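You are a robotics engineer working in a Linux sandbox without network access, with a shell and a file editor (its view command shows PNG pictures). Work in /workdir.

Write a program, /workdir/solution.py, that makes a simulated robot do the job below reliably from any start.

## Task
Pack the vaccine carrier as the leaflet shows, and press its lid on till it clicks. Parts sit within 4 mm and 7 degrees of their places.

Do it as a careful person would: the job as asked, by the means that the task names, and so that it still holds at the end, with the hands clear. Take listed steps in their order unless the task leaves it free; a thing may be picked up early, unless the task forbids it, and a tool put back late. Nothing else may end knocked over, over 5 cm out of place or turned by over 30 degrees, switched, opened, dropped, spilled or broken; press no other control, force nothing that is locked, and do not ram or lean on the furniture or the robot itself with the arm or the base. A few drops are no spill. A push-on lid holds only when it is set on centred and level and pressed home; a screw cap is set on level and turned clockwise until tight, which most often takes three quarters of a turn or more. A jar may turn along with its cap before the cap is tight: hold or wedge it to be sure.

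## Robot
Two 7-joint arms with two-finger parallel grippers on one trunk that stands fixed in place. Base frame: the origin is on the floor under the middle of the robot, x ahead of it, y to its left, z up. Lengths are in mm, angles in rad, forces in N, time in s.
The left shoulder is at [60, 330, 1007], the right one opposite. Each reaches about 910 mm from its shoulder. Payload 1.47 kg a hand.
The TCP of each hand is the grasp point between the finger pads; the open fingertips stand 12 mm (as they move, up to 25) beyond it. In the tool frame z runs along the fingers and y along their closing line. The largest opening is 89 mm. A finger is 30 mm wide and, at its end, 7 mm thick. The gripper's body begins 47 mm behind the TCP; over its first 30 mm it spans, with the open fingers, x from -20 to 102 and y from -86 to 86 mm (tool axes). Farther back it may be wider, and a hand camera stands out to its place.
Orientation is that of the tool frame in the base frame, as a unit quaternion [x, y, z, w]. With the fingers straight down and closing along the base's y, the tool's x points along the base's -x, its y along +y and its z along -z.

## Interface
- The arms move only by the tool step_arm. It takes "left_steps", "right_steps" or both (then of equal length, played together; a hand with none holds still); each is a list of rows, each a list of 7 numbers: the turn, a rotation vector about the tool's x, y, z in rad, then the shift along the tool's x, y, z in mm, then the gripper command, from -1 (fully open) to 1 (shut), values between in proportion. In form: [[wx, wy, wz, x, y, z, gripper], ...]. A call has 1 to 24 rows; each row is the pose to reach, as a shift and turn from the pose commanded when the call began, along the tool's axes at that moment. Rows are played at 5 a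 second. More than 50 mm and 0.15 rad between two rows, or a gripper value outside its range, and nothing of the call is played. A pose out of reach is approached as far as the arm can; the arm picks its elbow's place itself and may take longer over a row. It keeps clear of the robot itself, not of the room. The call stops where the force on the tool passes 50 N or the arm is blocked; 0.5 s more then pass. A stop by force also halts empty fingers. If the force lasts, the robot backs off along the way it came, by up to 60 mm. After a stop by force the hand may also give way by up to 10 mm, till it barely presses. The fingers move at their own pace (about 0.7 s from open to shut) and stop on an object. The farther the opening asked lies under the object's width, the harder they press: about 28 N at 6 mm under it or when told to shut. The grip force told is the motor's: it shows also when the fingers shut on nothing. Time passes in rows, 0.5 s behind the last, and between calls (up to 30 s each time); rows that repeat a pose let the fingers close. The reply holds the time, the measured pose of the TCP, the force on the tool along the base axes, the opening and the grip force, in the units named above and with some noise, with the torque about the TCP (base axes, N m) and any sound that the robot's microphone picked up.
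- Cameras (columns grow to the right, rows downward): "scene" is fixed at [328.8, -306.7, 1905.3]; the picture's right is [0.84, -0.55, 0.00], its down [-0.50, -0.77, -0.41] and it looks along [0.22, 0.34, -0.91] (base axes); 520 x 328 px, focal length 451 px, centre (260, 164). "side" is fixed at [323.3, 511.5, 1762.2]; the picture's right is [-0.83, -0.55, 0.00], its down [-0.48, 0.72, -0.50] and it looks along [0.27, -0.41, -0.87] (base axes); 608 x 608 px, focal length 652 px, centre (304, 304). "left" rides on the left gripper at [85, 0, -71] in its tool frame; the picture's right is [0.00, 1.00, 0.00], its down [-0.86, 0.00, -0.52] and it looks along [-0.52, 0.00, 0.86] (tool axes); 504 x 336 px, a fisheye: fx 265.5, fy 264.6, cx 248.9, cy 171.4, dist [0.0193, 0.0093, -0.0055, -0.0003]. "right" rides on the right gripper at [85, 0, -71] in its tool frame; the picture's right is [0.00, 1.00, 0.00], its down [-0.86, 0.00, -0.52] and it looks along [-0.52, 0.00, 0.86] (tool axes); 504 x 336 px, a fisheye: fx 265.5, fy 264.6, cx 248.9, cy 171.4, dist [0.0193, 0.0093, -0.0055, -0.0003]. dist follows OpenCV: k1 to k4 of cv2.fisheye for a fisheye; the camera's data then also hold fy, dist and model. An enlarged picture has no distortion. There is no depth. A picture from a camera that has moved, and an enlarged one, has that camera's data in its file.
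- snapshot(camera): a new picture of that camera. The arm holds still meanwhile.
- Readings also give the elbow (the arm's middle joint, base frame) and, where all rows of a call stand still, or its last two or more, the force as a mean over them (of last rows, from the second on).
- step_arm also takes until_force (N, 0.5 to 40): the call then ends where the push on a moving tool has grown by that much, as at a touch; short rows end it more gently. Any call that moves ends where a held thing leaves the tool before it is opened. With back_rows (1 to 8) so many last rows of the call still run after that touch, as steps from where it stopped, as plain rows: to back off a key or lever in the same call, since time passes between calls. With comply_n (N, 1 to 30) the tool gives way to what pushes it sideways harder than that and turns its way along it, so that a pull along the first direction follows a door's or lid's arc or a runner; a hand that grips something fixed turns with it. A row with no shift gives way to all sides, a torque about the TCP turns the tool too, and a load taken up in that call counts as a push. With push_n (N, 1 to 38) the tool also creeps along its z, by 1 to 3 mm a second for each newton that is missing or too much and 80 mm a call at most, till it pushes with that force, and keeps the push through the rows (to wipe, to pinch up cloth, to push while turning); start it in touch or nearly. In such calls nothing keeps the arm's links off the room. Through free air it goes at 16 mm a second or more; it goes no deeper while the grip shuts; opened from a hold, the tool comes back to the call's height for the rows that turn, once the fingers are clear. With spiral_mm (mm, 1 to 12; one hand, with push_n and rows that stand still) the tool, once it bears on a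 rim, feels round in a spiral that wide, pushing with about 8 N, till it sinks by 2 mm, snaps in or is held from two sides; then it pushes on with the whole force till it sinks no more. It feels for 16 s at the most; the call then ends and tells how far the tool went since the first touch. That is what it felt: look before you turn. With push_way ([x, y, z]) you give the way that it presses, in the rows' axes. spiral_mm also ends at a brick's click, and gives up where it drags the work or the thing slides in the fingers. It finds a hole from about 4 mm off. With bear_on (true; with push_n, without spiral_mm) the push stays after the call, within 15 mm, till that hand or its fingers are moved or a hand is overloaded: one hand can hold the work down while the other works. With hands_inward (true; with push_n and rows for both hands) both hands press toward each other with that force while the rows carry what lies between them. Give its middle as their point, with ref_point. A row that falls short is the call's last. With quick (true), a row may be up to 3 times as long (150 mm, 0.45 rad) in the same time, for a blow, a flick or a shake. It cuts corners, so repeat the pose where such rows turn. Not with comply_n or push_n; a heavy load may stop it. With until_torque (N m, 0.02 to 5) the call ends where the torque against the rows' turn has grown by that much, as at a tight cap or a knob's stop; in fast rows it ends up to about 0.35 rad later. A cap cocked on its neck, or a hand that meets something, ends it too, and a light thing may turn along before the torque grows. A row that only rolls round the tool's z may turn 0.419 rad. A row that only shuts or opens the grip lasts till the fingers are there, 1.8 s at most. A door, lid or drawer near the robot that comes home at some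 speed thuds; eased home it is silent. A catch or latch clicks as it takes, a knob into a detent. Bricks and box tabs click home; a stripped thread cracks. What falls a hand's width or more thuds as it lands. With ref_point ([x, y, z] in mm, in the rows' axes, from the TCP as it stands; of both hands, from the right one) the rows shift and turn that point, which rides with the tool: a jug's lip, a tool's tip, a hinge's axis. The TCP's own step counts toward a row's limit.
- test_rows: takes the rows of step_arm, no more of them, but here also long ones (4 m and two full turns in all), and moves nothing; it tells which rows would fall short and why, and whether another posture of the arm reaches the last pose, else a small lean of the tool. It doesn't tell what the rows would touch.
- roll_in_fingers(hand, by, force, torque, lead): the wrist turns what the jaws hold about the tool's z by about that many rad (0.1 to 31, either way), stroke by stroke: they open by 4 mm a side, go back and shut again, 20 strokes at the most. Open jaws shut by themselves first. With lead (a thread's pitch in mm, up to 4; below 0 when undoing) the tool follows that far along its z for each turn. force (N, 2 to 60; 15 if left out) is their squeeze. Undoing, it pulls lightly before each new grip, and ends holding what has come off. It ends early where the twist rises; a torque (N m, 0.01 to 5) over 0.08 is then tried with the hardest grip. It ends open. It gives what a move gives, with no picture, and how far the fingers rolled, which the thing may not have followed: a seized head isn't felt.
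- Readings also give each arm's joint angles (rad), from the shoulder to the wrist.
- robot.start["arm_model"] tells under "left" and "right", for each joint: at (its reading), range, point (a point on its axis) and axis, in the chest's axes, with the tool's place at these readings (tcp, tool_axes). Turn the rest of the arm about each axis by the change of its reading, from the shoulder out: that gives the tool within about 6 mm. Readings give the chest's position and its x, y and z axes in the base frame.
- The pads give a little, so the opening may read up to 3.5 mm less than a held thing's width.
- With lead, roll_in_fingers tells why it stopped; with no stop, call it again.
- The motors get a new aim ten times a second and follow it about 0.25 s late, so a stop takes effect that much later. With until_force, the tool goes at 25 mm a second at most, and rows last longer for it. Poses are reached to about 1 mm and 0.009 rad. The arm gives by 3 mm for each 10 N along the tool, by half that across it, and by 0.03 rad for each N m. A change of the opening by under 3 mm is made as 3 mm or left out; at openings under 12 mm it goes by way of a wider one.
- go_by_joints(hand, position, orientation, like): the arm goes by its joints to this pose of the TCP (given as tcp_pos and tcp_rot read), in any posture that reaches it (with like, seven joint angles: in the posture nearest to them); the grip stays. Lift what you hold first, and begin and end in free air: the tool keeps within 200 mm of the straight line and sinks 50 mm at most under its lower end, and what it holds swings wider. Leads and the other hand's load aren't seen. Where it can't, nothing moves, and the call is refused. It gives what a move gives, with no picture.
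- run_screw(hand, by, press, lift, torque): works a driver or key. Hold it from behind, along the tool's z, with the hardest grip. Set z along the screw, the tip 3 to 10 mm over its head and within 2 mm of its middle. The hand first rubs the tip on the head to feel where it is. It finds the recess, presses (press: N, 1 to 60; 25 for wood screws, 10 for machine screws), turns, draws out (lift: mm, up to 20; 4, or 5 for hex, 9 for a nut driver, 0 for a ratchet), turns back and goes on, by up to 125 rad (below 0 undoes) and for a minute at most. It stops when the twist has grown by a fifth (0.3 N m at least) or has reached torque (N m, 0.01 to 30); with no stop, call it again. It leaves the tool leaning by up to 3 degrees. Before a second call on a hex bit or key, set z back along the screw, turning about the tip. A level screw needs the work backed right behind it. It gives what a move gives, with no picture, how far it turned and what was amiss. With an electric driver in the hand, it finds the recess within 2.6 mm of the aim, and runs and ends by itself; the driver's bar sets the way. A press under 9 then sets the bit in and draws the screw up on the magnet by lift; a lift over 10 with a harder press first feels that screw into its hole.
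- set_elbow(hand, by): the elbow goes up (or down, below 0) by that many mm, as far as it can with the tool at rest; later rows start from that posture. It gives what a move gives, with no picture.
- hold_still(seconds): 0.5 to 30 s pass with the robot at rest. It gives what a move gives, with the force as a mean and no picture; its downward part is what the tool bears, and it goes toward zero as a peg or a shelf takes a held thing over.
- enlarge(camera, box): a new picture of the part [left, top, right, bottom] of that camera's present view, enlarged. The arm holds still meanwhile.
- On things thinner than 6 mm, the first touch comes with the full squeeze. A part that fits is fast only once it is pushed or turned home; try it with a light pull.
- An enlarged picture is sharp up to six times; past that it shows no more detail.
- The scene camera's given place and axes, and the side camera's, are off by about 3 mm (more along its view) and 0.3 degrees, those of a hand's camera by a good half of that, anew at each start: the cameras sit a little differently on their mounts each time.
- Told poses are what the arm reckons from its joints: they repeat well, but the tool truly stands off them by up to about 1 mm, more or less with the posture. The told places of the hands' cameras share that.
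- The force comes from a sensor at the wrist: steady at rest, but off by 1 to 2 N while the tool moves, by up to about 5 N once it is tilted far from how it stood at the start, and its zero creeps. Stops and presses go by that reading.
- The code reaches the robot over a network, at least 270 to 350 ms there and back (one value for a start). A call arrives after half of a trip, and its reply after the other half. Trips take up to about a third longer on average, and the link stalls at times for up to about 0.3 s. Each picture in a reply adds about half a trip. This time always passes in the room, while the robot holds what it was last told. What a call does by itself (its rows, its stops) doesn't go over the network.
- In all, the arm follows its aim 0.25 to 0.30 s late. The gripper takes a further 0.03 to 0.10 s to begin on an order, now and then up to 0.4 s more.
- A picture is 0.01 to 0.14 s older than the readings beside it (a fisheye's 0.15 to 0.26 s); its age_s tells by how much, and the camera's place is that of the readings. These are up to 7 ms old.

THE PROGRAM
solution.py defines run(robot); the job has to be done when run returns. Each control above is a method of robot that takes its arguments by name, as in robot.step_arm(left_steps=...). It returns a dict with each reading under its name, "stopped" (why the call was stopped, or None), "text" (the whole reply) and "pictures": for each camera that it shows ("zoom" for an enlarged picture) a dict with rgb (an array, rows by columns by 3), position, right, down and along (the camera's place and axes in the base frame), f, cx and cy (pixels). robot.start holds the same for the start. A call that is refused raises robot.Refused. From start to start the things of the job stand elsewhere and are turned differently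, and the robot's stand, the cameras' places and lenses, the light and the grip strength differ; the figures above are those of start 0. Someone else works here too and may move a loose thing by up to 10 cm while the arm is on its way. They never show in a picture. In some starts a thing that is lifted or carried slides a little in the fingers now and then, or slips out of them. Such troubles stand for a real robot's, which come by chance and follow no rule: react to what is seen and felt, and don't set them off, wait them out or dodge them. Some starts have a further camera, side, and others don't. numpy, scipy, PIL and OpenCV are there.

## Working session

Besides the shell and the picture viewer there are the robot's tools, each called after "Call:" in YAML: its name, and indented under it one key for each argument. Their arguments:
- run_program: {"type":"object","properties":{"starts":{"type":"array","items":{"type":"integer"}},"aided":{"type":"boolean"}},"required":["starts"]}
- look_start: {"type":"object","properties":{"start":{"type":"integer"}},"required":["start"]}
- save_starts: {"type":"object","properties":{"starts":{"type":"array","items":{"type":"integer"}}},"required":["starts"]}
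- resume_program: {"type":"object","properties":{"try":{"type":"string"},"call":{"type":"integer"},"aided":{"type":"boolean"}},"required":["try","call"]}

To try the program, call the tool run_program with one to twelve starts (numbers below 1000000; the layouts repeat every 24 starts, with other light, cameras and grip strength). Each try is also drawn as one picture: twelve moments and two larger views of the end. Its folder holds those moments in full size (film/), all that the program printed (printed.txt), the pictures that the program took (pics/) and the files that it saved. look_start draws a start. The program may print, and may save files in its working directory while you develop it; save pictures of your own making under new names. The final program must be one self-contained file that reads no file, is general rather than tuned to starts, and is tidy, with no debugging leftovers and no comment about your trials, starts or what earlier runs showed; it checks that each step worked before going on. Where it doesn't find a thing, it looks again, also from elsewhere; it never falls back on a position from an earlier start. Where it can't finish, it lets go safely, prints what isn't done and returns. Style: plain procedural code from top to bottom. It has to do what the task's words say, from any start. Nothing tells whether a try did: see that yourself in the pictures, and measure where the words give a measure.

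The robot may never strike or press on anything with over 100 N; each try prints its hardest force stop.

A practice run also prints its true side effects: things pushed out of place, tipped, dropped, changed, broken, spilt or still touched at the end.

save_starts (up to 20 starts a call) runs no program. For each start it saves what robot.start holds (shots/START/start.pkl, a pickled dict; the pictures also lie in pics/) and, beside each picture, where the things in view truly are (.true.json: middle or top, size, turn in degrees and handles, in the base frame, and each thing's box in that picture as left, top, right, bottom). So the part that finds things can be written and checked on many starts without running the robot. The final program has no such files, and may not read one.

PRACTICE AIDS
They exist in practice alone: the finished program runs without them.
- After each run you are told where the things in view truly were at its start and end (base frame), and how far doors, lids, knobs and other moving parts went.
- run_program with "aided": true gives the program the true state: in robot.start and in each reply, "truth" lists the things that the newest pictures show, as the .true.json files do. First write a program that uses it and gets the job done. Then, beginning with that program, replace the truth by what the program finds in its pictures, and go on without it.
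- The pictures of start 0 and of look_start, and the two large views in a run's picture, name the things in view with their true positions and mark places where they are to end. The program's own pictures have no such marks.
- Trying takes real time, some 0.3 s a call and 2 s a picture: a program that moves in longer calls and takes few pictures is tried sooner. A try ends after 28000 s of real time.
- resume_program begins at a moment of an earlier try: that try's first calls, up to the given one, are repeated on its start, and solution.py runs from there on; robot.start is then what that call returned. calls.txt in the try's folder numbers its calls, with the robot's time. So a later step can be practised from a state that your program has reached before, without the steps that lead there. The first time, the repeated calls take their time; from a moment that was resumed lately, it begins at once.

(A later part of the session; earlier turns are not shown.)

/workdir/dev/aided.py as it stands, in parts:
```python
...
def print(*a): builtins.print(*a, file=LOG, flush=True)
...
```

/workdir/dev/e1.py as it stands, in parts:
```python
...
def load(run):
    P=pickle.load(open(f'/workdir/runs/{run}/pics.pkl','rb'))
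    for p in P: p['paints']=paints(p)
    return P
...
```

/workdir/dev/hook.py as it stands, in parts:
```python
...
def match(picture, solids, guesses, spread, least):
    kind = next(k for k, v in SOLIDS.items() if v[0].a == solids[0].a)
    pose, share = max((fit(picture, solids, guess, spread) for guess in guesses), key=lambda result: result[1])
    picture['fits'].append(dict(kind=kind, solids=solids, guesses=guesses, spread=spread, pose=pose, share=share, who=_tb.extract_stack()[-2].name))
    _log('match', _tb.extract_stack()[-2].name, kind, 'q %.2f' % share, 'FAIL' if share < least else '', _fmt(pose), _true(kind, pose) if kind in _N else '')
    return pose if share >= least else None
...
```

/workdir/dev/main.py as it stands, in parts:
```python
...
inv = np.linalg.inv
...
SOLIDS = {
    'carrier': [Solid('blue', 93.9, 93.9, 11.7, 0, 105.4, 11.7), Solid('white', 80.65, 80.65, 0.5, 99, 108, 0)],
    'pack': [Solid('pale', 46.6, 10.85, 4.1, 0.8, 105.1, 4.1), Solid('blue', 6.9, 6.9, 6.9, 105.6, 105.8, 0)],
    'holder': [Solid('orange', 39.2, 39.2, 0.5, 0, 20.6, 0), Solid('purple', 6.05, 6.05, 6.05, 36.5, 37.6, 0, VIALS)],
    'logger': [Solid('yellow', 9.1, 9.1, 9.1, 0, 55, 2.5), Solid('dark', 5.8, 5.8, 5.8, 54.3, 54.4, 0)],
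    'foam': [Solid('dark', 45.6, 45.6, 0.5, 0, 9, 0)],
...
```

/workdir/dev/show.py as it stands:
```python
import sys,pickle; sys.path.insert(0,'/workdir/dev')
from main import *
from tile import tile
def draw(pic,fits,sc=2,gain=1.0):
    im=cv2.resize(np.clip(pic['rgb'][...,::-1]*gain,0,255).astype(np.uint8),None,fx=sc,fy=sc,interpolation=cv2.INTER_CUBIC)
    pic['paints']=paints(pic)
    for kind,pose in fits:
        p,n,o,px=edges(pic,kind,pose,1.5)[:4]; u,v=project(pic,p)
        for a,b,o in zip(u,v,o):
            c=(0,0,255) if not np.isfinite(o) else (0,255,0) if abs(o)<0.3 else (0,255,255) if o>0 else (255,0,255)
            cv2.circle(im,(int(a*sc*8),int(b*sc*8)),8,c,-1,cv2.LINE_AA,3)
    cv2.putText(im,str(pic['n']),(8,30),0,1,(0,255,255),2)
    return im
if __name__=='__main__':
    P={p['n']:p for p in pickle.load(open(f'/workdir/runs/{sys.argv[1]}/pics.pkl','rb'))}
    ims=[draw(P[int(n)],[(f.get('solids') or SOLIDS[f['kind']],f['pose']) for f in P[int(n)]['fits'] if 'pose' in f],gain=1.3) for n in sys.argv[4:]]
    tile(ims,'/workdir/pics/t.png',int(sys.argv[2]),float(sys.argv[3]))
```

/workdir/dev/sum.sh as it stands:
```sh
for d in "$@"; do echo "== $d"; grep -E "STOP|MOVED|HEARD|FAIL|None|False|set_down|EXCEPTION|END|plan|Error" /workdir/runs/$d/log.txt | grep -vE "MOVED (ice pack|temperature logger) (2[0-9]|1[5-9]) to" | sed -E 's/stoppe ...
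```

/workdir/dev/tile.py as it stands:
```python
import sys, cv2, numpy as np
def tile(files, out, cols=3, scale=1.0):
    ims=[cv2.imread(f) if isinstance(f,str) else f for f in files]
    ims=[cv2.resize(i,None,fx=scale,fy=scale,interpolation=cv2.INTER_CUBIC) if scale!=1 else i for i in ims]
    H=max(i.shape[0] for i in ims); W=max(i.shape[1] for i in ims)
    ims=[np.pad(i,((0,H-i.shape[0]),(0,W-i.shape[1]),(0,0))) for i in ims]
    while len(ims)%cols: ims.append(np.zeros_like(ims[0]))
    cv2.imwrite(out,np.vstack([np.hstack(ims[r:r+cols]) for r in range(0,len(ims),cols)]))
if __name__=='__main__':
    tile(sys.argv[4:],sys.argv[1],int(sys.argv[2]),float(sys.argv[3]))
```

```bash
cd /workdir && grep -n "" runs/010_start0/log.txt | cut -c1-190 | sed -n '/t=26[0-9]\]/,/t=36[0-9]\]/p' | head -70; echo; grep -n "" runs/010_start7/log.txt | cut -c1-190 | sed -n '/t=17[0-9]\]/,/t=22[0-9]\]/p' | head -30
```

```text
111:[139 t=268]     match grasp holder q 0.76  [594.8, 428.9, 744.4] yaw -2.1 tilt 0.0 ERR [-1.2, 0.9, 0.4] yaw -0.1 ttilt 0
112:[142 t=272]     match grasp holder q 0.58  [594.6, 428.6, 744.4] yaw -2.1 tilt 0.0 ERR [-1.4, 0.6, 0.4] yaw -0.1 ttilt 0
113:[143 t=274]   < grasp [594.6, 428.6, 744.4] yaw -2.1 tilt 0.0
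114:[145 t=276]   match in_hand holder q 0.63  [594.4, 429.0, 774.8] yaw -2.1 tilt 0.1 ERR [-1.5, -0.1, 0.8] yaw -0.1 ttilt 0
115:[145 t=276]   in_hand change [0.2, 0.5, 0.2] yaw -0.2 tilt 0.1 depth 18.8 w 28.0 gf 27.8
116:[145 t=276]   > insert left holder
117:[146 t=279]     MOVED vial holder 30 to [595.0, 429.0, 774.0] -92.0 0
118:[146 t=279]     STOP stopped in row 5 (left hand): the held thing left the tool; the commanded pose is now the  [([594.4, 429.5, 949.7], [0.2, 0.3, 0.1])]
119:[146 t=279]     HEARD thud
120:[146 t=279]   < insert False rel [3.3, 373.7, 124.0] yaw -2.1 tilt 0.2
121:[148 t=282]   > inspect left holder
122:[150 t=286]     match sight_carrier carrier q 0.96  [589.8, 56.2, 739.4] yaw -89.9 tilt 0.0 ERR [-0.2, 0.2, -0.6] yaw 0.1 ttilt 0
123:[151 t=286]     match inspect holder q 0.00 FAIL [589.8, 56.2, 759.4] yaw -89.9 tilt 0.0 ERR [-5.2, -372.8, 15.4] yaw 2.1 ttilt 0
124:[154 t=290]     match sight_carrier carrier q 0.94  [589.5, 56.4, 739.5] yaw -89.9 tilt 0.0 ERR [-0.5, 0.4, -0.5] yaw 0.1 ttilt 0
125:[155 t=290]     match inspect holder q 0.00 FAIL [589.5, 56.4, 759.5] yaw -89.9 tilt 0.0 ERR [-5.5, -372.6, 15.5] yaw 2.1 ttilt 0
126:[158 t=293]     match sight_carrier carrier q 0.89  [590.9, 56.2, 739.2] yaw -89.9 tilt 0.0 ERR [0.9, 0.2, -0.8] yaw 0.1 ttilt 0
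127:[159 t=293]     match inspect holder q 0.00 FAIL [590.9, 56.2, 759.2] yaw -89.9 tilt 0.0 ERR [-4.1, -372.8, 15.2] yaw 2.1 ttilt 0
128:[159 t=293]   < inspect None
129:[162 t=298]   search holder 1 [594.8, 430.4, 743.3] yaw -2.0 tilt 0.0 ERR [-0.2, 1.4, -0.7] yaw -0.0 ttilt 0;
130:[162 t=298]   plan holder left lean 0 slack 96.7 head [-2.0, 0.0]
131:[162 t=298]   > grasp left holder
132:[165 t=307]     match grasp holder q 0.79  [594.5, 429.7, 744.3] yaw -2.1 tilt 0.0 ERR [-0.5, 0.7, 0.3] yaw -0.1 ttilt 0
133:[168 t=311]     match grasp holder q 0.56  [594.4, 429.7, 744.3] yaw -2.1 tilt 0.0 ERR [-0.6, 0.7, 0.3] yaw -0.1 ttilt 0
134:[169 t=313]   < grasp [594.4, 429.7, 744.3] yaw -2.1 tilt 0.0
135:[170 t=315]   STOP stopped in row 4 (left hand): the held thing left the tool; the commanded pose is now the  [([594.4, 429.1, 840.3], [0.1, 0.3, 0.5])]
136:[170 t=315]   in_hand None w 0.0 gf 20.2
137:[175 t=321]   search holder 1 [593.2, 430.1, 743.7] yaw -1.9 tilt 0.0 ERR [-0.8, 1.1, -0.3] yaw 0.1 ttilt 0;
138:[175 t=321]   plan holder left lean 0 slack 96.7 head [-2.0, 0.0]
139:[175 t=321]   > grasp left holder
140:[178 t=330]     match grasp holder q 0.79  [592.7, 429.3, 744.0] yaw -2.0 tilt 0.0 ERR [-1.3, 0.3, -0.0] yaw -0.0 ttilt 0
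141:[181 t=334]     match grasp holder q 0.57  [592.5, 429.2, 744.3] yaw -2.0 tilt 0.0 ERR [-1.5, 0.2, 0.3] yaw 0.0 ttilt 0
142:[182 t=336]   < grasp [592.5, 429.2, 744.3] yaw -2.0 tilt 0.0
143:[184 t=338]   match in_hand holder q 0.63  [593.1, 430.5, 774.2] yaw -2.0 tilt 0.1 ERR [-0.8, 0.5, 0.2] yaw -0.0 ttilt 0
144:[184 t=338]   in_hand change [0.2, 1.5, 0.1] yaw -0.1 tilt 0.1 depth 19.0 w 28.0 gf 27.3
145:[184 t=338]   > insert left holder
146:[187 t=344]     match in_hand holder q 0.63  [591.0, 55.1, 882.0] yaw -3.5 tilt 0.1 ERR [-1.0, 0.1, 1.0] yaw 0.5 ttilt 0
147:[187 t=344]     in_hand change [-0.1, -0.2, -0.9] yaw -3.7 tilt 0.0 depth 18.1 w 28.0 gf 28.0
148:[188 t=344]     match sight_carrier carrier q 0.83  [591.1, 56.6, 739.0] yaw -89.9 tilt 0.0 ERR [1.1, 0.6, -1.0] yaw 0.1 ttilt 0
149:[190 t=347]     match in_hand holder q 0.62  [590.6, 56.9, 846.8] yaw -0.1 tilt 0.1 ERR [-0.4, -0.1, 0.8] yaw -0.1 ttilt 0
150:[190 t=347]     in_hand change [-0.1, 0.1, -0.2] yaw -0.1 tilt 0.1 depth 17.9 w 28.0 gf 27.4
151:[191 t=347]     match sight_carrier carrier q 0.77  [590.9, 56.6, 738.1] yaw -89.8 tilt 0.0 ERR [0.9, 0.6, -1.9] yaw 0.2 ttilt 0
152:[195 t=359]     STOP stopped in row 2 (left hand): the force on the tool changed by as much as was asked; the c [([591.4, 56.3, 828.4], [0.6, -0.3, 0.8])]
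153:[195 t=359]   < insert True rel [0.9, -0.3, 3.1] yaw 0.2 tilt 0.3
154:[198 t=363]   > inspect left holder

72:[86 t=176]     match grasp pack q 0.94  [712.4, -382.0, 744.5] yaw 97.1 tilt 0.1 ERR [0.4, -0.1, -0.5] yaw 0.1 ttilt 0
73:[89 t=181]     match grasp pack q 0.77  [712.3, -381.8, 743.8] yaw 97.1 tilt 0.2 ERR [0.3, 0.1, -1.2] yaw 0.1 ttilt 0
74:[90 t=184]   < grasp [712.3, -381.8, 743.8] yaw 97.1 tilt 0.0
75:[92 t=185]   match in_hand pack q 0.68  [713.5, -386.1, 745.9] yaw 97.2 tilt 0.2 ERR [-0.3, -0.1, -1.1] yaw 0.2 ttilt 0
76:[92 t=185]   in_hand change [-5.4, -0.7, -27.6] yaw 0.1 tilt 0.2 depth 13.4 w 22.1 gf 22.3
77:[92 t=185]   > set_down right pack
78:[93 t=188]     STOP stopped in row 4 (right hand): the force on the tool changed by as much as was asked; the  [([713.3, -381.6, 859.8], [0.0, 0.2, -1.8])]
79:[96 t=192]   < set_down 
80:[98 t=197]   search pack 4 [713.5, -384.6, 745.1] yaw 97.0 tilt 0.0 ERR [-0.5, 1.4, 0.1] yaw 0.0 ttilt 0; [767.2, -373.2, 744.9] yaw 96.7 tilt 0.0 ERR [-0.8, 1.8, -0.1] yaw -0.3 ttilt 0; 
81:[98 t=197]   plan pack right lean 15 slack 16.4 head [-83.0, -83.0]
82:[98 t=197]   plan pack right lean 0 slack 58.2 head [-83.0, 0.0]
83:[98 t=197]   > grasp right pack
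84:[101 t=206]     match grasp pack q 0.93  [714.2, -386.7, 744.8] yaw 97.2 tilt 0.1 ERR [0.2, -0.8, -0.2] yaw 0.2 ttilt 0
85:[104 t=212]     match grasp pack q 0.74  [714.3, -386.6, 743.9] yaw 97.3 tilt 0.2 ERR [0.2, -0.8, -1.1] yaw 0.3 ttilt 0
86:[105 t=214]   < grasp [714.3, -386.6, 743.9] yaw 97.3 tilt 0.0
87:[107 t=216]   match in_hand pack q 0.77  [713.7, -386.3, 773.4] yaw 97.2 tilt 0.6 ERR [0.2, -0.3, -0.6] yaw 0.2 ttilt 1
88:[107 t=216]   in_hand change [0.7, 0.2, 0.5] yaw -0.2 tilt 0.4 depth 40.8 w 22.1 gf 23.0
89:[107 t=216]   > insert right pack
90:[110 t=223]     match in_hand pack q 0.78  [587.4, -80.3, 884.7] yaw -179.8 tilt 0.1 ERR [0.4, -0.1, -1.3] yaw 0.2 ttilt 1
```

Call:
run_program:
  starts: [1,3,10]
  aided: true

```text
start 1: the program crashed; ended at 557 s after 301 calls; force stops 0; side effects: none; picture: runs/011_start1/film.png
truly, at the start (base frame, mm): vaccine carrier middle [692.0, -8.0, 794.0], turned -88.0 degrees; ice pack middle [614.0, -239.0, 797.0], turned -74.0 degrees; ice pack middle [668.0, -223.0, 797.0], turned -74.0 degrees; ice pack middle [722.0, -208.0, 797.0], turned -74.0 degrees; ice pack middle [775.0, -192.0, 797.0], turned -74.0 degrees; vial holder middle [601.0, 389.0, 774.0], turned -88.0 degrees; temperature logger middle [639.0, 306.0, 771.0], turned -9.0 degrees; foam pad middle [606.0, 231.0, 756.0], turned -88.0 degrees; carrier lid middle [768.0, 315.0, 776.0], turned -88.0 degrees; white kit tray middle [708.0, 313.0, 744.0], turned -88.0 degrees
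truly, at the end (base frame, mm): vaccine carrier middle [594.0, -9.0, 794.0], turned -90.0 degrees; ice pack middle [652.0, -9.0, 812.0], turned 90.0 degrees; ice pack middle [595.0, -71.0, 812.0], turned 0.0 degrees; ice pack middle [594.0, 50.0, 812.0], turned 0.0 degrees; ice pack middle [533.0, -8.0, 812.0], turned 90.0 degrees; vial holder middle [594.0, -8.0, 790.0], turned -90.0 degrees; temperature logger middle [594.0, -8.0, 809.0], turned -39.0 degrees; foam pad middle [594.0, -9.0, 852.0], turned -90.0 degrees; carrier lid middle [594.0, -9.0, 872.0], turned -90.0 degrees; green t-shirt middle [647.0, -463.0, 792.0], its own corners (two of the hem, then the upper outer ends) [[758.0, -438.0, 795.0], [754.0, -514.0, 789.0], [675.0, -530.0, 791.0], [678.0, -401.0, 792.0]], the middle of its top edge [759.0, -461.0, 791.0], 28% lying open; folded green t-shirt middle [666.0, -460.0, 771.0], turned -89.0 degrees; folded green t-shirt middle [665.0, -468.0, 750.0], turned -91.0 degrees; white kit tray middle [708.0, 313.0, 744.0], turned -88.0 degrees; ice pack rack middle [670.0, -223.0, 755.0], turned -74.0 degrees
The carrier is packed and its lid clicked home.
Traceback (most recent call last):
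  File "solution.py", line 866, in run
    _pk.dump([{k: v for k, v in p.items() if k != 'paints'} for p in _S['pics']], open('pics.pkl', 'wb'))
    ~~~~~~~~^^^^^^^^^^^^^^^^^^^^^^^^^^^^^^^^^^^^^^^^^^^^^^^^^^^^^^^^^^^^^^^^^^^^^^^^^^^^^^^^^^^^^^^^^^^^^
_pickle.PicklingError: Can't pickle <class '<run_path>.Solid'>: import of module '<run_path>' failed

start 3: the program crashed; ended at 488 s after 272 calls; force stops 0; side effects: none; picture: runs/011_start3/film.png
truly, at the start (base frame, mm): vaccine carrier middle [703.0, -156.0, 794.0], turned -91.0 degrees; ice pack middle [596.0, -349.0, 797.0], turned -84.0 degrees; ice pack middle [651.0, -343.0, 797.0], turned -84.0 degrees; ice pack middle [707.0, -337.0, 797.0], turned -84.0 degrees; ice pack middle [763.0, -332.0, 797.0], turned -84.0 degrees; vial holder middle [577.0, 189.0, 774.0], turned -85.0 degrees; temperature logger middle [605.0, 111.0, 771.0], turned -24.0 degrees; foam pad middle [590.0, 32.0, 756.0], turned -85.0 degrees; carrier lid middle [748.0, 123.0, 776.0], turned -85.0 degrees
truly, at the end (base frame, mm): vaccine carrier middle [591.0, -158.0, 794.0], turned -90.0 degrees; ice pack middle [650.0, -158.0, 812.0], turned 90.0 degrees; ice pack middle [590.0, -218.0, 812.0], turned 0.0 degrees; ice pack middle [591.0, -99.0, 812.0], turned 0.0 degrees; ice pack middle [532.0, -158.0, 812.0], turned 88.0 degrees; vial holder middle [593.0, -160.0, 790.0], turned -90.0 degrees; temperature logger middle [593.0, -160.0, 809.0], turned -55.0 degrees; foam pad middle [591.0, -158.0, 852.0], turned 180.0 degrees; carrier lid middle [591.0, -158.0, 872.0], turned -91.0 degrees; green t-shirt middle [647.0, -613.0, 792.0], its own corners (two of the hem, then the upper outer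 ends) [[757.0, -588.0, 795.0], [754.0, -664.0, 789.0], [675.0, -680.0, 791.0], [678.0, -551.0, 792.0]], the middle of its top edge [759.0, -611.0, 791.0], 28% lying open; folded green t-shirt middle [666.0, -610.0, 771.0], turned -89.0 degrees; ice pack rack middle [679.0, -340.0, 755.0], turned -84.0 degrees; folded green t-shirt middle [665.0, -619.0, 750.0], turned -91.0 degrees
The carrier is packed and its lid clicked home.
Traceback (most recent call last):
  File "solution.py", line 866, in run
    _pk.dump([{k: v for k, v in p.items() if k != 'paints'} for p in _S['pics']], open('pics.pkl', 'wb'))
    ~~~~~~~~^^^^^^^^^^^^^^^^^^^^^^^^^^^^^^^^^^^^^^^^^^^^^^^^^^^^^^^^^^^^^^^^^^^^^^^^^^^^^^^^^^^^^^^^^^^^^
_pickle.PicklingError: Can't pickle <class '<run_path>.Solid'>: import of module '<run_path>' failed

start 10: the program crashed; ended at 747 s after 436 calls; force stops 0; side effects: none; picture: runs/011_start10/film.png
truly, at the start (base frame, mm): vaccine carrier middle [715.0, 91.0, 794.0], turned -90.0 degrees; ice pack middle [616.0, -137.0, 797.0], turned -117.0 degrees; ice pack middle [666.0, -162.0, 797.0], turned -117.0 degrees; ice pack middle [716.0, -187.0, 797.0], turned -117.0 degrees; ice pack middle [766.0, -212.0, 797.0], turned -117.0 degrees; vial holder middle [596.0, 424.0, 774.0], turned -88.0 degrees; temperature logger middle [584.0, 338.0, 771.0], turned -148.0 degrees; foam pad middle [601.0, 267.0, 756.0], turned -88.0 degrees; carrier lid middle [764.0, 350.0, 776.0], turned -88.0 degrees; green t-shirt middle [647.0, -413.0, 792.0], its own corners (two of the hem, then the upper outer ends) [[757.0, -388.0, 795.0], [754.0, -464.0, 789.0], [675.0, -480.0, 791.0], [678.0, -351.0, 792.0]], the middle of its top edge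 [759.0, -411.0, 791.0], 28% lying open; folded green t-shirt middle [666.0, -410.0, 771.0], turned -89.0 degrees; folded green t-shirt middle [665.0, -419.0, 750.0], turned -91.0 degrees; white kit tray middle [704.0, 348.0, 744.0], turned -88.0 degrees
truly, at the end (base frame, mm): vaccine carrier middle [592.0, 92.0, 794.0], turned -90.0 degrees; ice pack middle [653.0, 91.0, 812.0], turned -90.0 degrees; ice pack middle [591.0, 33.0, 812.0], turned 179.0 degrees; ice pack middle [591.0, 152.0, 812.0], turned 180.0 degrees; ice pack middle [533.0, 93.0, 812.0], turned -90.0 degrees; vial holder middle [588.0, 397.0, 774.0], turned -87.0 degrees; temperature logger middle [584.0, 338.0, 771.0], turned -148.0 degrees; foam pad middle [601.0, 267.0, 756.0], turned -88.0 degrees; carrier lid middle [764.0, 350.0, 776.0], turned -88.0 degrees; green t-shirt middle [647.0, -413.0, 792.0], its own corners (two of the hem, then the upper outer ends) [[757.0, -388.0, 795.0], [754.0, -464.0, 789.0], [675.0, -480.0, 791.0], [678.0, -351.0, 792.0]], the middle of its top edge [759.0, -411.0, 791.0], 28% lying open; folded green t-shirt middle [666.0, -410.0, 771.0], turned -89.0 degrees; folded green t-shirt middle [665.0, -419.0, 750.0], turned -91.0 degrees; white kit tray middle [704.0, 348.0, 744.0], turned -88.0 degrees; ice pack rack middle [691.0, -174.0, 755.0], turned -117.0 degrees
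Not done: vial holder, temperature logger, foam pad, lid
Traceback (most recent call last):
  File "solution.py", line 866, in run
    _pk.dump([{k: v for k, v in p.items() if k != 'paints'} for p in _S['pics']], open('pics.pkl', 'wb'))
    ~~~~~~~~^^^^^^^^^^^^^^^^^^^^^^^^^^^^^^^^^^^^^^^^^^^^^^^^^^^^^^^^^^^^^^^^^^^^^^^^^^^^^^^^^^^^^^^^^^^^^
_pickle.PicklingError: Can't pickle <class '<run_path>.Solid'>: import of module '<run_path>' failed
```

```bash
cd /workdir && sed -i 's/solids=solids,/solids=[tuple(s) for s in solids],/' dev/hook.py && sed -i "s/(f.get('solids') or SOLIDS\[f\['kind'\]\],/([Solid(*s) for s in f.get('solids') or SOLIDS[f['kind']]],/" dev/show.py && sh dev/sum.sh 011_start1 011_start3 | grep -v plan; sed -n '/> fit_part holder/,$p' runs/011_start10/log.txt | cut -c1-180 | sed -E 's/ +/ /g' | head -60
```

```text
== 011_start1
[155 t=297] MOVED vial holder 30 to [593.0, 360.0, 774.0] -88.0 0
[158 t=301] STOP row 5 touch [([591.0, 388.6, 827.3], [0.7, -0.1, 1.1])]
[160 t=302] < grasp None
[184 t=346] STOP row 2 touch [([590.7, -6.9, 828.9], [0.2, -0.5, 0.9])]
[227 t=418] < grasp None
[237 t=438] < grasp None
[247 t=458] < grasp None
[268 t=495] STOP row 7 touch [([591.9, -7.0, 877.2], [0.0, -0.3, 0.4])]
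[294 t=540] STOP row 7 touch [([591.9, -5.1, 910.6], [-0.6, 0.3, -1.7])]
[295 t=543] HEARD snap
[301 t=557] END mounts {'right': [-0.8, 0.9, 0.1], 'left': [-0.9, 1.0, 3.9]}
== 011_start3
[88 t=161] in_hand None w 22.1 gf 17.3
[88 t=161] > set_down right pack
[89 t=162] STOP row 3 touch [([707.6, -336.6, 864.7], [-0.2, 0.6, 0.9])]
[92 t=167] < set_down 
[175 t=316] STOP row 1 touch [([588.2, -153.9, 829.2], [-0.5, -0.1, 0.9])]
[235 t=421] STOP row 7 touch [([591.4, -155.7, 881.0], [0.2, 0.3, -0.1])]
[265 t=471] STOP row 7 touch [([590.4, -150.3, 913.0], [0.2, 3.3, 0.4])]
[266 t=474] HEARD snap
[272 t=488] END mounts {'right': [-0.5, 2.1, 5.3], 'left': [0.7, -0.4, -0.2]}
[133 t=254] > fit_part holder
[137 t=262] search holder 1 [598.4, 425.9, 741.1] yaw 1.7 tilt 0.0 ERR [2.4, 1.9, -2.9] yaw -0.3 ttilt 0;
[137 t=262] plan holder left lean 0 slack 111.5 head [2.0, -0.0]
[139 t=266] match view_carrier carrier q 0.95 [593.2, 92.3, 735.7] yaw -90.3 tilt 0.0 ERR [1.2, 0.3, -4.3] yaw -0.3 ttilt 0
[139 t=266] > grasp left holder
[143 t=277] match grasp holder q 0.79 [594.8, 424.8, 740.2] yaw 1.7 tilt 0.0 ERR [-1.2, 0.8, -3.8] yaw -0.3 ttilt 0
[146 t=281] match grasp holder q 0.60 [595.0, 424.7, 740.1] yaw 1.7 tilt 0.0 ERR [-1.0, 0.7, -3.9] yaw -0.3 ttilt 0
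[147 t=284] < grasp [595.0, 424.7, 740.1] yaw 1.7 tilt 0.0
[149 t=286] match in_hand holder q 0.61 [594.4, 424.1, 768.5] yaw 2.0 tilt 0.2 ERR [-0.5, 0.1, -3.5] yaw -0.0 ttilt 0
[149 t=286] in_hand change [0.7, -0.2, 0.1] yaw 0.3 tilt 0.1 depth 17.5 w 28.0 gf 25.1
[149 t=286] > insert left holder
[152 t=292] match in_hand holder q 0.61 [591.4, 92.3, 878.0] yaw -0.7 tilt 0.0 ERR [-0.6, 0.3, -4.0] yaw 0.3 ttilt 0
[152 t=292] in_hand change [-0.6, -0.2, -0.3] yaw -0.0 tilt 0.0 depth 17.2 w 28.0 gf 25.0
[153 t=292] match carrier_stays carrier q 0.58 [592.2, 92.9, 735.7] yaw -90.2 tilt 0.0 ERR [0.2, 0.9, -4.3] yaw -0.2 ttilt 0
[155 t=296] match in_hand holder q 0.61 [593.1, 92.2, 846.5] yaw -0.2 tilt 0.1 ERR [-0.8, 0.2, -3.5] yaw -0.2 ttilt 0
[155 t=296] in_hand change [0.1, 0.2, 0.5] yaw 0.0 tilt 0.0 depth 17.7 w 28.0 gf 25.3
[156 t=296] match carrier_stays carrier q 0.56 [591.9, 92.9, 735.7] yaw -90.2 tilt 0.0 ERR [-0.1, 0.9, -4.3] yaw -0.2 ttilt 0
[158 t=301] STOP stopped in row 7 (left hand): the force on the tool changed by as much as was asked; the c [([593.1, 92.3, 899.4], [0.0, -0.2, -1.0])]
[161 t=304] match in_hand holder q 0.61 [593.2, 92.1, 879.0] yaw -0.2 tilt 0.0 ERR [-0.7, 0.1, -4.0] yaw -0.2 ttilt 0
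[161 t=304] in_hand change [0.3, -0.3, 0.1] yaw 0.0 tilt 0.1 depth 17.7 w 28.0 gf 26.1
[162 t=304] match carrier_stays carrier q 0.68 [592.2, 92.4, 735.7] yaw -90.2 tilt 0.0 ERR [0.2, 0.4, -4.3] yaw -0.2 ttilt 0
[164 t=307] match in_hand holder q 0.61 [594.4, 92.6, 845.4] yaw -0.4 tilt 0.3 ERR [-0.7, -0.4, -3.6] yaw -0.4 ttilt 0
[164 t=307] in_hand change [-0.4, 0.4, -0.6] yaw 0.1 tilt 0.2 depth 17.2 w 28.0 gf 26.0
[165 t=307] match carrier_stays carrier q 0.53 [592.2, 92.9, 735.7] yaw -90.2 tilt 0.0 ERR [0.2, 0.9, -4.3] yaw -0.2 ttilt 0
[167 t=312] STOP stopped in row 7 (left hand): the force on the tool changed by as much as was asked; the c [([593.2, 92.2, 900.1], [0.0, -0.2, -1.2])]
[170 t=315] match in_hand holder q 0.61 [592.8, 92.8, 879.8] yaw -0.3 tilt 0.3 ERR [-0.3, 0.7, -4.2] yaw -0.3 ttilt 0
[170 t=315] in_hand change [0.2, 0.0, 0.4] yaw -0.0 tilt 0.2 depth 17.5 w 28.0 gf 25.9
[171 t=315] match carrier_stays carrier q 0.58 [592.1, 92.9, 735.7] yaw -90.2 tilt 0.0 ERR [0.1, 0.9, -4.3] yaw -0.2 ttilt 0
[173 t=319] match in_hand holder q 0.61 [593.1, 92.1, 845.8] yaw -0.3 tilt 0.2 ERR [-0.8, 0.2, -3.2] yaw -0.3 ttilt 0
[173 t=319] in_hand change [0.0, -0.1, -0.1] yaw 0.0 tilt 0.1 depth 17.4 w 28.0 gf 26.1
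[174 t=319] match carrier_stays carrier q 0.57 [592.1, 92.7, 735.7] yaw -90.2 tilt 0.0 ERR [0.1, 0.7, -4.3] yaw -0.2 ttilt 0
[176 t=324] STOP stopped in row 7 (left hand): the force on the tool changed by as much as was asked; the c [([593.2, 92.3, 899.5], [-0.4, -0.1, -1.4])]
[177 t=326] < insert False rel [0.3, -0.7, 125.7] yaw 0.1 tilt 0.0
[177 t=326] > set_down left holder
[181 t=340] STOP stopped in row 15 (left hand): the force on the tool changed by as much as was asked; the [([596.5, 426.0, 807.9], [0.1, -0.4, -0.2])]
[184 t=345] < set_down 
[184 t=345] > inspect left holder
[186 t=348] match view_carrier carrier q 0.95 [593.4, 92.6, 735.4] yaw -90.3 tilt 0.0 ERR [1.4, 0.6, -4.6] yaw -0.3 ttilt 0
[187 t=348] match inspect holder q 0.01 FAIL [584.1, 95.8, 851.7] yaw -96.0 tilt 0.0 ERR [-12.9, -329.2, 107.7] yaw -8.0 ttilt 0
[190 t=352] match view_carrier carrier q 0.93 [592.9, 92.4, 735.6] yaw -90.3 tilt 0.0 ERR [0.9, 0.4, -4.4] yaw -0.3 ttilt 0
[191 t=352] match inspect holder q 0.03 FAIL [592.9, 100.8, 827.7] yaw -90.5 tilt 0.0 ERR [-4.1, -324.2, 83.7] yaw -2.5 ttilt 0
[194 t=356] match view_carrier carrier q 0.88 [593.8, 92.3, 736.0] yaw -90.3 tilt 0.0 ERR [1.8, 0.3, -4.0] yaw -0.3 ttilt 0
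[195 t=356] match inspect holder q 0.03 FAIL [585.7, 103.3, 852.6] yaw -92.2 tilt 0.0 ERR [-11.2, -321.7, 108.6] yaw -4.2 ttilt 0
[195 t=356] < inspect None
[198 t=361] search holder 1 [599.0, 426.5, 740.5] yaw 1.7 tilt 0.0 ERR [2.0, 1.5, -3.5] yaw -0.3 ttilt 0;
[198 t=361] plan holder left lean 0 slack 110.1 head [2.0, -0.0]
[198 t=361] > grasp left holder
[200 t=371] MOVED vial holder 30 to [586.0, 397.0, 774.0] -88.0 0
[201 t=371] match grasp holder q 0.31 [583.8, 424.4, 739.8] yaw 2.3 tilt 0.0 ERR [-2.2, 27.4, -4.2] yaw 0.3 ttilt 0
[201 t=371] < grasp None
[205 t=376] search holder 1 [587.9, 398.2, 740.0] yaw 2.2 tilt 0.0 ERR [1.9, 1.2, -4.0] yaw 0.2 ttilt 0;
[205 t=376] plan holder left lean 0 slack 110.1 head [2.0, -0.0]
[205 t=376] > grasp left holder
[208 t=386] match grasp holder q 0.78 [585.1, 397.8, 739.9] yaw 2.3 tilt 0.0 ERR [-0.9, 0.8, -4.1] yaw 0.3 ttilt 0
[211 t=390] match grasp holder q 0.60 [585.2, 397.6, 740.4] yaw 2.3 tilt 0.0 ERR [-0.8, -0.4, -3.6] yaw 0.3 ttilt 0
[212 t=393] < grasp [585.2, 397.6, 740.4] yaw 2.3 tilt 0.0
[214 t=395] match in_hand holder q 0.61 [584.7, 397.5, 768.3] yaw 2.4 tilt 0.3 ERR [-1.2, 0.5, -3.7] yaw -0.6 ttilt 0
[214 t=395] in_hand change [0.6, 0.1, -0.4] yaw 0.2 tilt 0.2 depth 17.5 w 28.0 gf 25.7
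[214 t=395] > insert left holder
[217 t=401] match in_hand holder q 0.61 [594.5, 92.4, 879.8] yaw -0.1 tilt 0.1 ERR [-0.5, 0.3, -3.2] yaw -0.1 ttilt 0
```

```bash
cd /workdir && grep -E "fingers|END" runs/011_start10/log.txt; grep -E "^13[3-9]|^ *13[3-9]" runs/011_start10/calls.txt | cut -c1-200; ls runs/011_start10/pics | sed -n '1,400p' | grep -E "^(13[3-9]|005)" ; sed -n '/> fit_part foam/,$p' runs/011_start1/log.txt | cut -c1-180 | sed -E 's/ +/ /g' | grep -v "^\[[0-9]* t=[0-9]*\] [<>] grasp left" | head -60
```

```text
[5 t=13] match look_down fingers q 0.70  [613.1, -19.1, 1027.6] yaw -0.2 tilt 31.2 
[21 t=51]   match look_down fingers q 0.47  [614.1, 92.2, 1027.4] yaw 0.4 tilt 31.2 
[436 t=747] END mounts {'right': [-1.1, 1.0, 3.9], 'left': [-0.5, 0.1, 1.2]}
133 254.8 s enlarge
134 256.2 s step_arm
135 260.3 s step_arm
136 262.0 s step_arm
137 262.4 s snapshot
138 265.9 s step_arm
139 266.3 s enlarge
135_right.json
135_right.png
139_zoom.json
139_zoom.png
[218 t=399] > fit_part foam
[221 t=404] search foam 2 [605.8, 232.2, 743.0] yaw 1.9 tilt 0.0 ERR [-0.2, 1.2, -1.0] yaw -0.1 ttilt 0; [579.4, -114.9, 745.3] yaw 0.5 tilt 0.0 ERR [-26.6, -345.9, 1.3] yaw -1.5
[221 t=404] plan foam left lean 0 slack 74.8 head [2.0, -0.0]
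[224 t=414] match grasp foam q 0.79 [607.5, 229.1, 752.1] yaw 1.7 tilt 0.0 ERR [1.5, -1.9, 8.1] yaw -0.3 ttilt 0
[227 t=418] match grasp foam q 0.68 [605.5, 232.2, 744.6] yaw 1.7 tilt 0.0 ERR [-0.5, 1.2, 0.6] yaw -0.3 ttilt 0
[227 t=418] < grasp None
[231 t=424] search foam 2 [605.3, 232.3, 742.8] yaw 1.9 tilt 0.0 ERR [-0.7, 1.3, -1.2] yaw -0.1 ttilt 0; [578.1, -99.6, 744.5] yaw -0.3 tilt 0.0 ERR [-27.9, -330.6, 0.5] yaw -2.3
[231 t=424] plan foam left lean 0 slack 74.8 head [2.0, -0.0]
[234 t=434] match grasp foam q 0.79 [607.7, 229.4, 751.9] yaw 1.8 tilt 0.0 ERR [1.7, -1.6, 7.9] yaw -0.2 ttilt 0
[237 t=438] match grasp foam q 0.65 [605.3, 232.1, 744.4] yaw 1.7 tilt 0.0 ERR [-0.7, 1.1, 0.4] yaw -0.3 ttilt 0
[237 t=438] < grasp None
[241 t=444] search foam 2 [605.7, 232.1, 742.8] yaw 1.7 tilt 0.0 ERR [-0.3, 1.1, -1.2] yaw -0.3 ttilt 0; [578.8, -100.2, 745.0] yaw -0.3 tilt 0.0 ERR [-27.2, -331.2, 1.0] yaw -2.
[241 t=444] plan foam left lean 0 slack 74.8 head [2.0, -0.0]
[244 t=454] match grasp foam q 0.79 [607.8, 229.0, 751.9] yaw 1.7 tilt 0.0 ERR [1.8, -2.0, 7.9] yaw -0.3 ttilt 0
[247 t=458] match grasp foam q 0.65 [605.3, 232.2, 744.5] yaw 1.7 tilt 0.0 ERR [-0.7, 1.2, 0.5] yaw -0.3 ttilt 0
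[247 t=458] < grasp None
[251 t=463] search foam 2 [605.5, 232.0, 742.9] yaw 1.8 tilt 0.0 ERR [-0.5, 1.0, -1.1] yaw -0.2 ttilt 0; [578.2, -115.6, 744.5] yaw -0.4 tilt 0.0 ERR [-27.8, -346.6, 0.5] yaw -2.
[251 t=463] plan foam left lean 0 slack 74.8 head [2.0, -0.0]
[254 t=474] match grasp foam q 0.82 [605.3, 232.1, 744.5] yaw 1.7 tilt 0.0 ERR [-0.7, 1.1, 0.5] yaw -0.3 ttilt 0
[257 t=477] match grasp foam q 0.69 [605.4, 232.2, 744.4] yaw 1.7 tilt 0.0 ERR [-0.6, 1.2, 0.4] yaw -0.3 ttilt 0
[258 t=479] < grasp [605.4, 232.2, 744.4] yaw 1.7 tilt 0.0
[260 t=481] match in_hand foam q 0.73 [604.7, 232.3, 774.1] yaw 1.7 tilt 0.2 ERR [-0.2, 1.3, 0.1] yaw -0.3 ttilt 0
[260 t=481] in_hand change [-0.2, 0.2, -0.1] yaw -0.0 tilt 0.1 depth 12.2 w 12.7 gf 27.8
[260 t=481] > insert left foam
[263 t=486] match carrier_stays carrier q 0.74 [592.6, -6.7, 739.4] yaw -90.1 tilt 0.0 ERR [1.6, 1.3, -0.6] yaw -0.1 ttilt 0
[265 t=488] match carrier_stays carrier q 0.64 [592.2, -7.1, 739.4] yaw -90.1 tilt 0.0 ERR [1.2, 0.9, -0.6] yaw -0.1 ttilt 0
[268 t=495] STOP stopped in row 7 (left hand): the force on the tool changed by as much as was asked; the c [([591.9, -7.0, 877.2], [0.0, -0.3, 0.4])]
[268 t=495] < insert True rel [0.1, 0.2, 0.9] yaw 0.1 tilt 0.1
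[271 t=499] > inspect left foam
[273 t=501] match view_carrier carrier q 0.97 [591.6, -7.4, 739.7] yaw -90.2 tilt 0.0 ERR [0.6, 0.6, -0.3] yaw -0.2 ttilt 0
[274 t=501] match inspect knob q 0.90 [591.8, -7.1, 839.7] yaw -90.7 tilt 0.0 ERR [-0.2, 0.9, -0.3] yaw -0.7 ttilt 0
[274 t=501] < inspect True rel [-0.3, 0.3, 0.0] yaw -0.6 tilt 0.0
[274 t=501] < fit_part ok
[274 t=501] > fit_part lid
[277 t=506] search lid 1 [769.4, 314.8, 742.3] yaw 91.7 tilt 0.0 ERR [1.4, -0.2, -1.7] yaw -0.3 ttilt 0;
[277 t=506] plan lid left lean 5 slack 9.6 head [-88.0, -90.0]
[280 t=518] match grasp lid q 0.91 [768.2, 315.7, 744.5] yaw 91.7 tilt 0.0 ERR [0.2, 0.7, 0.5] yaw -0.3 ttilt 0
[283 t=522] match grasp lid q 0.83 [768.3, 315.8, 744.5] yaw 91.7 tilt 0.0 ERR [0.3, 0.8, 0.5] yaw -0.3 ttilt 0
[284 t=523] < grasp [768.3, 315.8, 744.5] yaw 91.7 tilt 0.0
[286 t=525] match in_hand lid q 0.77 [768.6, 316.4, 774.5] yaw 91.6 tilt 0.1 ERR [-0.4, 1.4, 0.5] yaw -0.4 ttilt 0
[286 t=525] in_hand change [-0.5, -0.5, 0.3] yaw -0.1 tilt 0.1 depth 21.7 w 22.0 gf 28.3
[286 t=525] > insert left lid
[289 t=532] match in_hand lid q 0.77 [591.6, -7.3, 885.9] yaw 89.7 tilt 0.4 ERR [0.7, 0.9, 0.9] yaw -0.3 ttilt 0
[289 t=532] in_hand change [0.7, 0.8, -0.3] yaw -0.0 tilt 0.3 depth 21.4 w 22.0 gf 28.1
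[291 t=534] match in_hand lid q 0.77 [591.2, -7.3, 872.8] yaw 89.7 tilt 0.3 ERR [0.1, 0.7, 0.8] yaw -0.3 ttilt 0
[291 t=534] in_hand change [-0.1, 0.2, -0.3] yaw 0.0 tilt 0.1 depth 21.1 w 22.0 gf 27.9
[294 t=540] STOP stopped in row 7 (left hand): the force on the tool changed by as much as was asked; the c [([591.9, -5.1, 910.6], [-0.6, 0.3, -1.7])]
[294 t=540] < insert True rel [0.2, -0.0, 2.0] yaw -0.1 tilt 0.2
[294 t=540] > press_lid left
[295 t=543] HEARD snap
[295 t=543] < press_lid snap
[298 t=548] > inspect left lid
[300 t=553] match inspect lid q 0.98 [593.6, -8.8, 839.9] yaw -90.5 tilt 0.1 ERR [-0.3, 0.2, -0.1] yaw -0.5 ttilt 0
[300 t=553] < inspect True rel [1.4, 2.1, 0.2] yaw -0.3 tilt 0.1
[300 t=553] < fit_part ok
[301 t=557] END mounts {'right': [-0.8, 0.9, 0.1], 'left': [-0.9, 1.0, 3.9]}
```

```bash
cd /workdir && ls runs/011_start10/pics | head -20 && python - <<'E'
import cv2,numpy as np
a=cv2.imread('runs/011_start10/pics/021_zoom.png'); b=cv2.imread('runs/011_start10/pics/005_zoom.png')
print(a.shape)
cv2.imwrite('pics/t.png',np.hstack([a,b]))
E
```

```text
000_left.json
000_left.png
000_right.json
000_right.png
000_scene.json
000_scene.png
000_side.json
000_side.png
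006_zoom.json
006_zoom.png
008_right.json
008_right.png
013_zoom.json
013_zoom.png
017_zoom.json
017_zoom.png
029_zoom.json
029_zoom.png
030_left.json
030_left.png[ WARN:0@0.010] global loadsave.cpp:275 findDecoder imread_('runs/011_start10/pics/021_zoom.png'): can't open/read file: check file path/integrity
[ WARN:0@0.010] global loadsave.cpp:275 findDecoder imread_('runs/011_start10/pics/005_zoom.png'): can't open/read file: check file path/integrity
Traceback (most recent call last):
  File "<stdin>", line 3, in <module>
AttributeError: 'NoneType' object has no attribute 'shape'
```

View /workdir/pics/t.png

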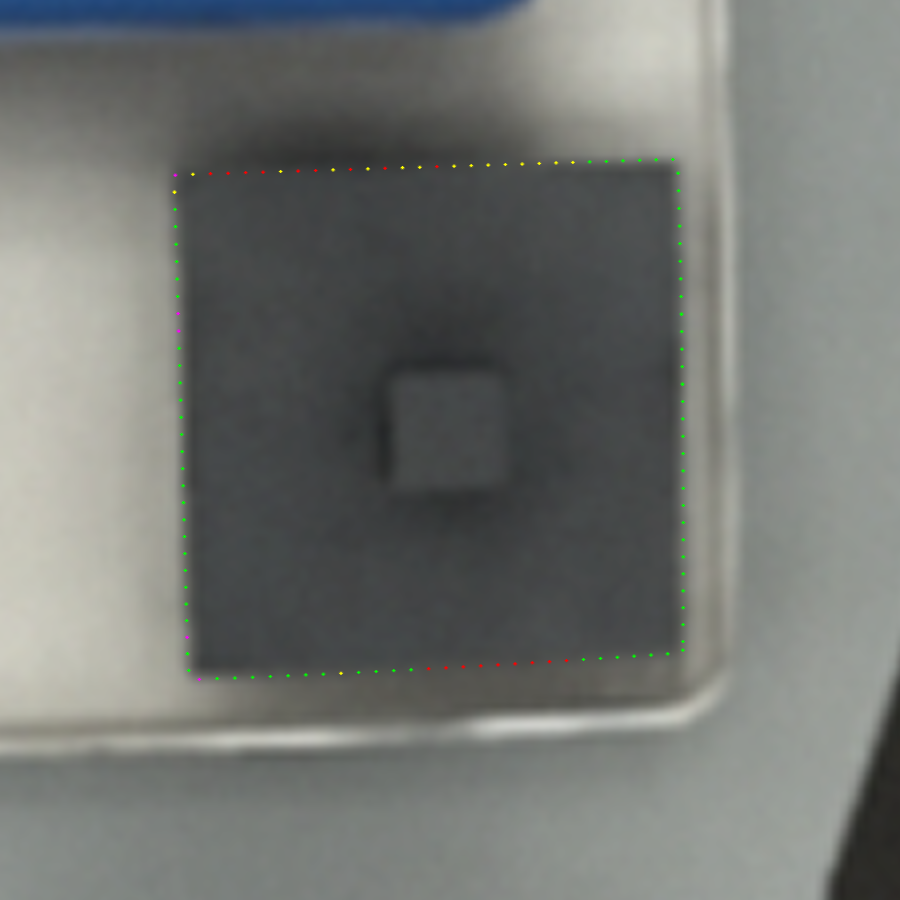

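```bash
cd /workdir && cat > dev/e7.py <<'E'
from e1 import *
from show import draw
from tile import tile
import json,glob
ims=[]
for run in ('009_start1','009_start3','010_start0','010_start7'):
    for p in pickle.load(open(f'/workdir/runs/{run}/pics.pkl','rb')):
        for f in p['fits']:
            if f['kind']=='fingers':
                print(run,p['n'],f['share'],(inv(p['tcp'])@f['pose'])[:3,3].round(1))
                ims.append(draw(p,[(SOLIDS['fingers'],f['pose'])],1,1.3))
tile(ims[:8],'/workdir/pics/t.png',4,0.8)
E
cd dev && python e7.py; cat ../runs/011_start10/pics/029_zoom.json | tr -d '\n ' | cut -c1-600; sed -n 18,32p ../runs/011_start10/calls.txt | tr '\n' ';'
```

```text
009_start1 5 0.7375 [ 0.6 -0.9  0.2]
009_start1 146 0.728744939271255 [ 1.  -1.1 -3.4]
009_start3 5 0.7206477732793523 [ 0.5 -2.  -5.2]
009_start3 133 0.675 [-0.7  0.2 -0.3]
010_start0 5 0.6473029045643154 [ 0.7 -1.6  0.1]
010_start0 21 0.6652719665271967 [-0.7 -2.7  0.5]
010_start7 5 0.5975103734439834 [ 0.5 -0.7 -0.5]
010_start7 155 0.6302521008403361 [-2.4 -0.4 -0.2]
{"position":[650.4,92.5,1129.7],"right":[0.0069,-1.0,-0.0023],"down":[-1.0,-0.0069,-0.0021],"along":[0.0021,0.0023,-1.0],"f":261.3,"cx":251.6,"cy":133.4,"age_s":0.227}
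18 45.6 s step_arm;19 49.9 s step_arm;20 51.2 s step_arm;21 51.6 s enlarge;22 52.2 s snapshot;23 56.0 s step_arm;24 58.3 s step_arm;25 58.7 s snapshot;26 62.7 s step_arm;27 63.1 s enlarge;28 64.4 s step_arm;29 67.5 s step_arm;30 71.7 s step_arm;31 72.1 s enlarge;32 73.7 s step_arm;
```

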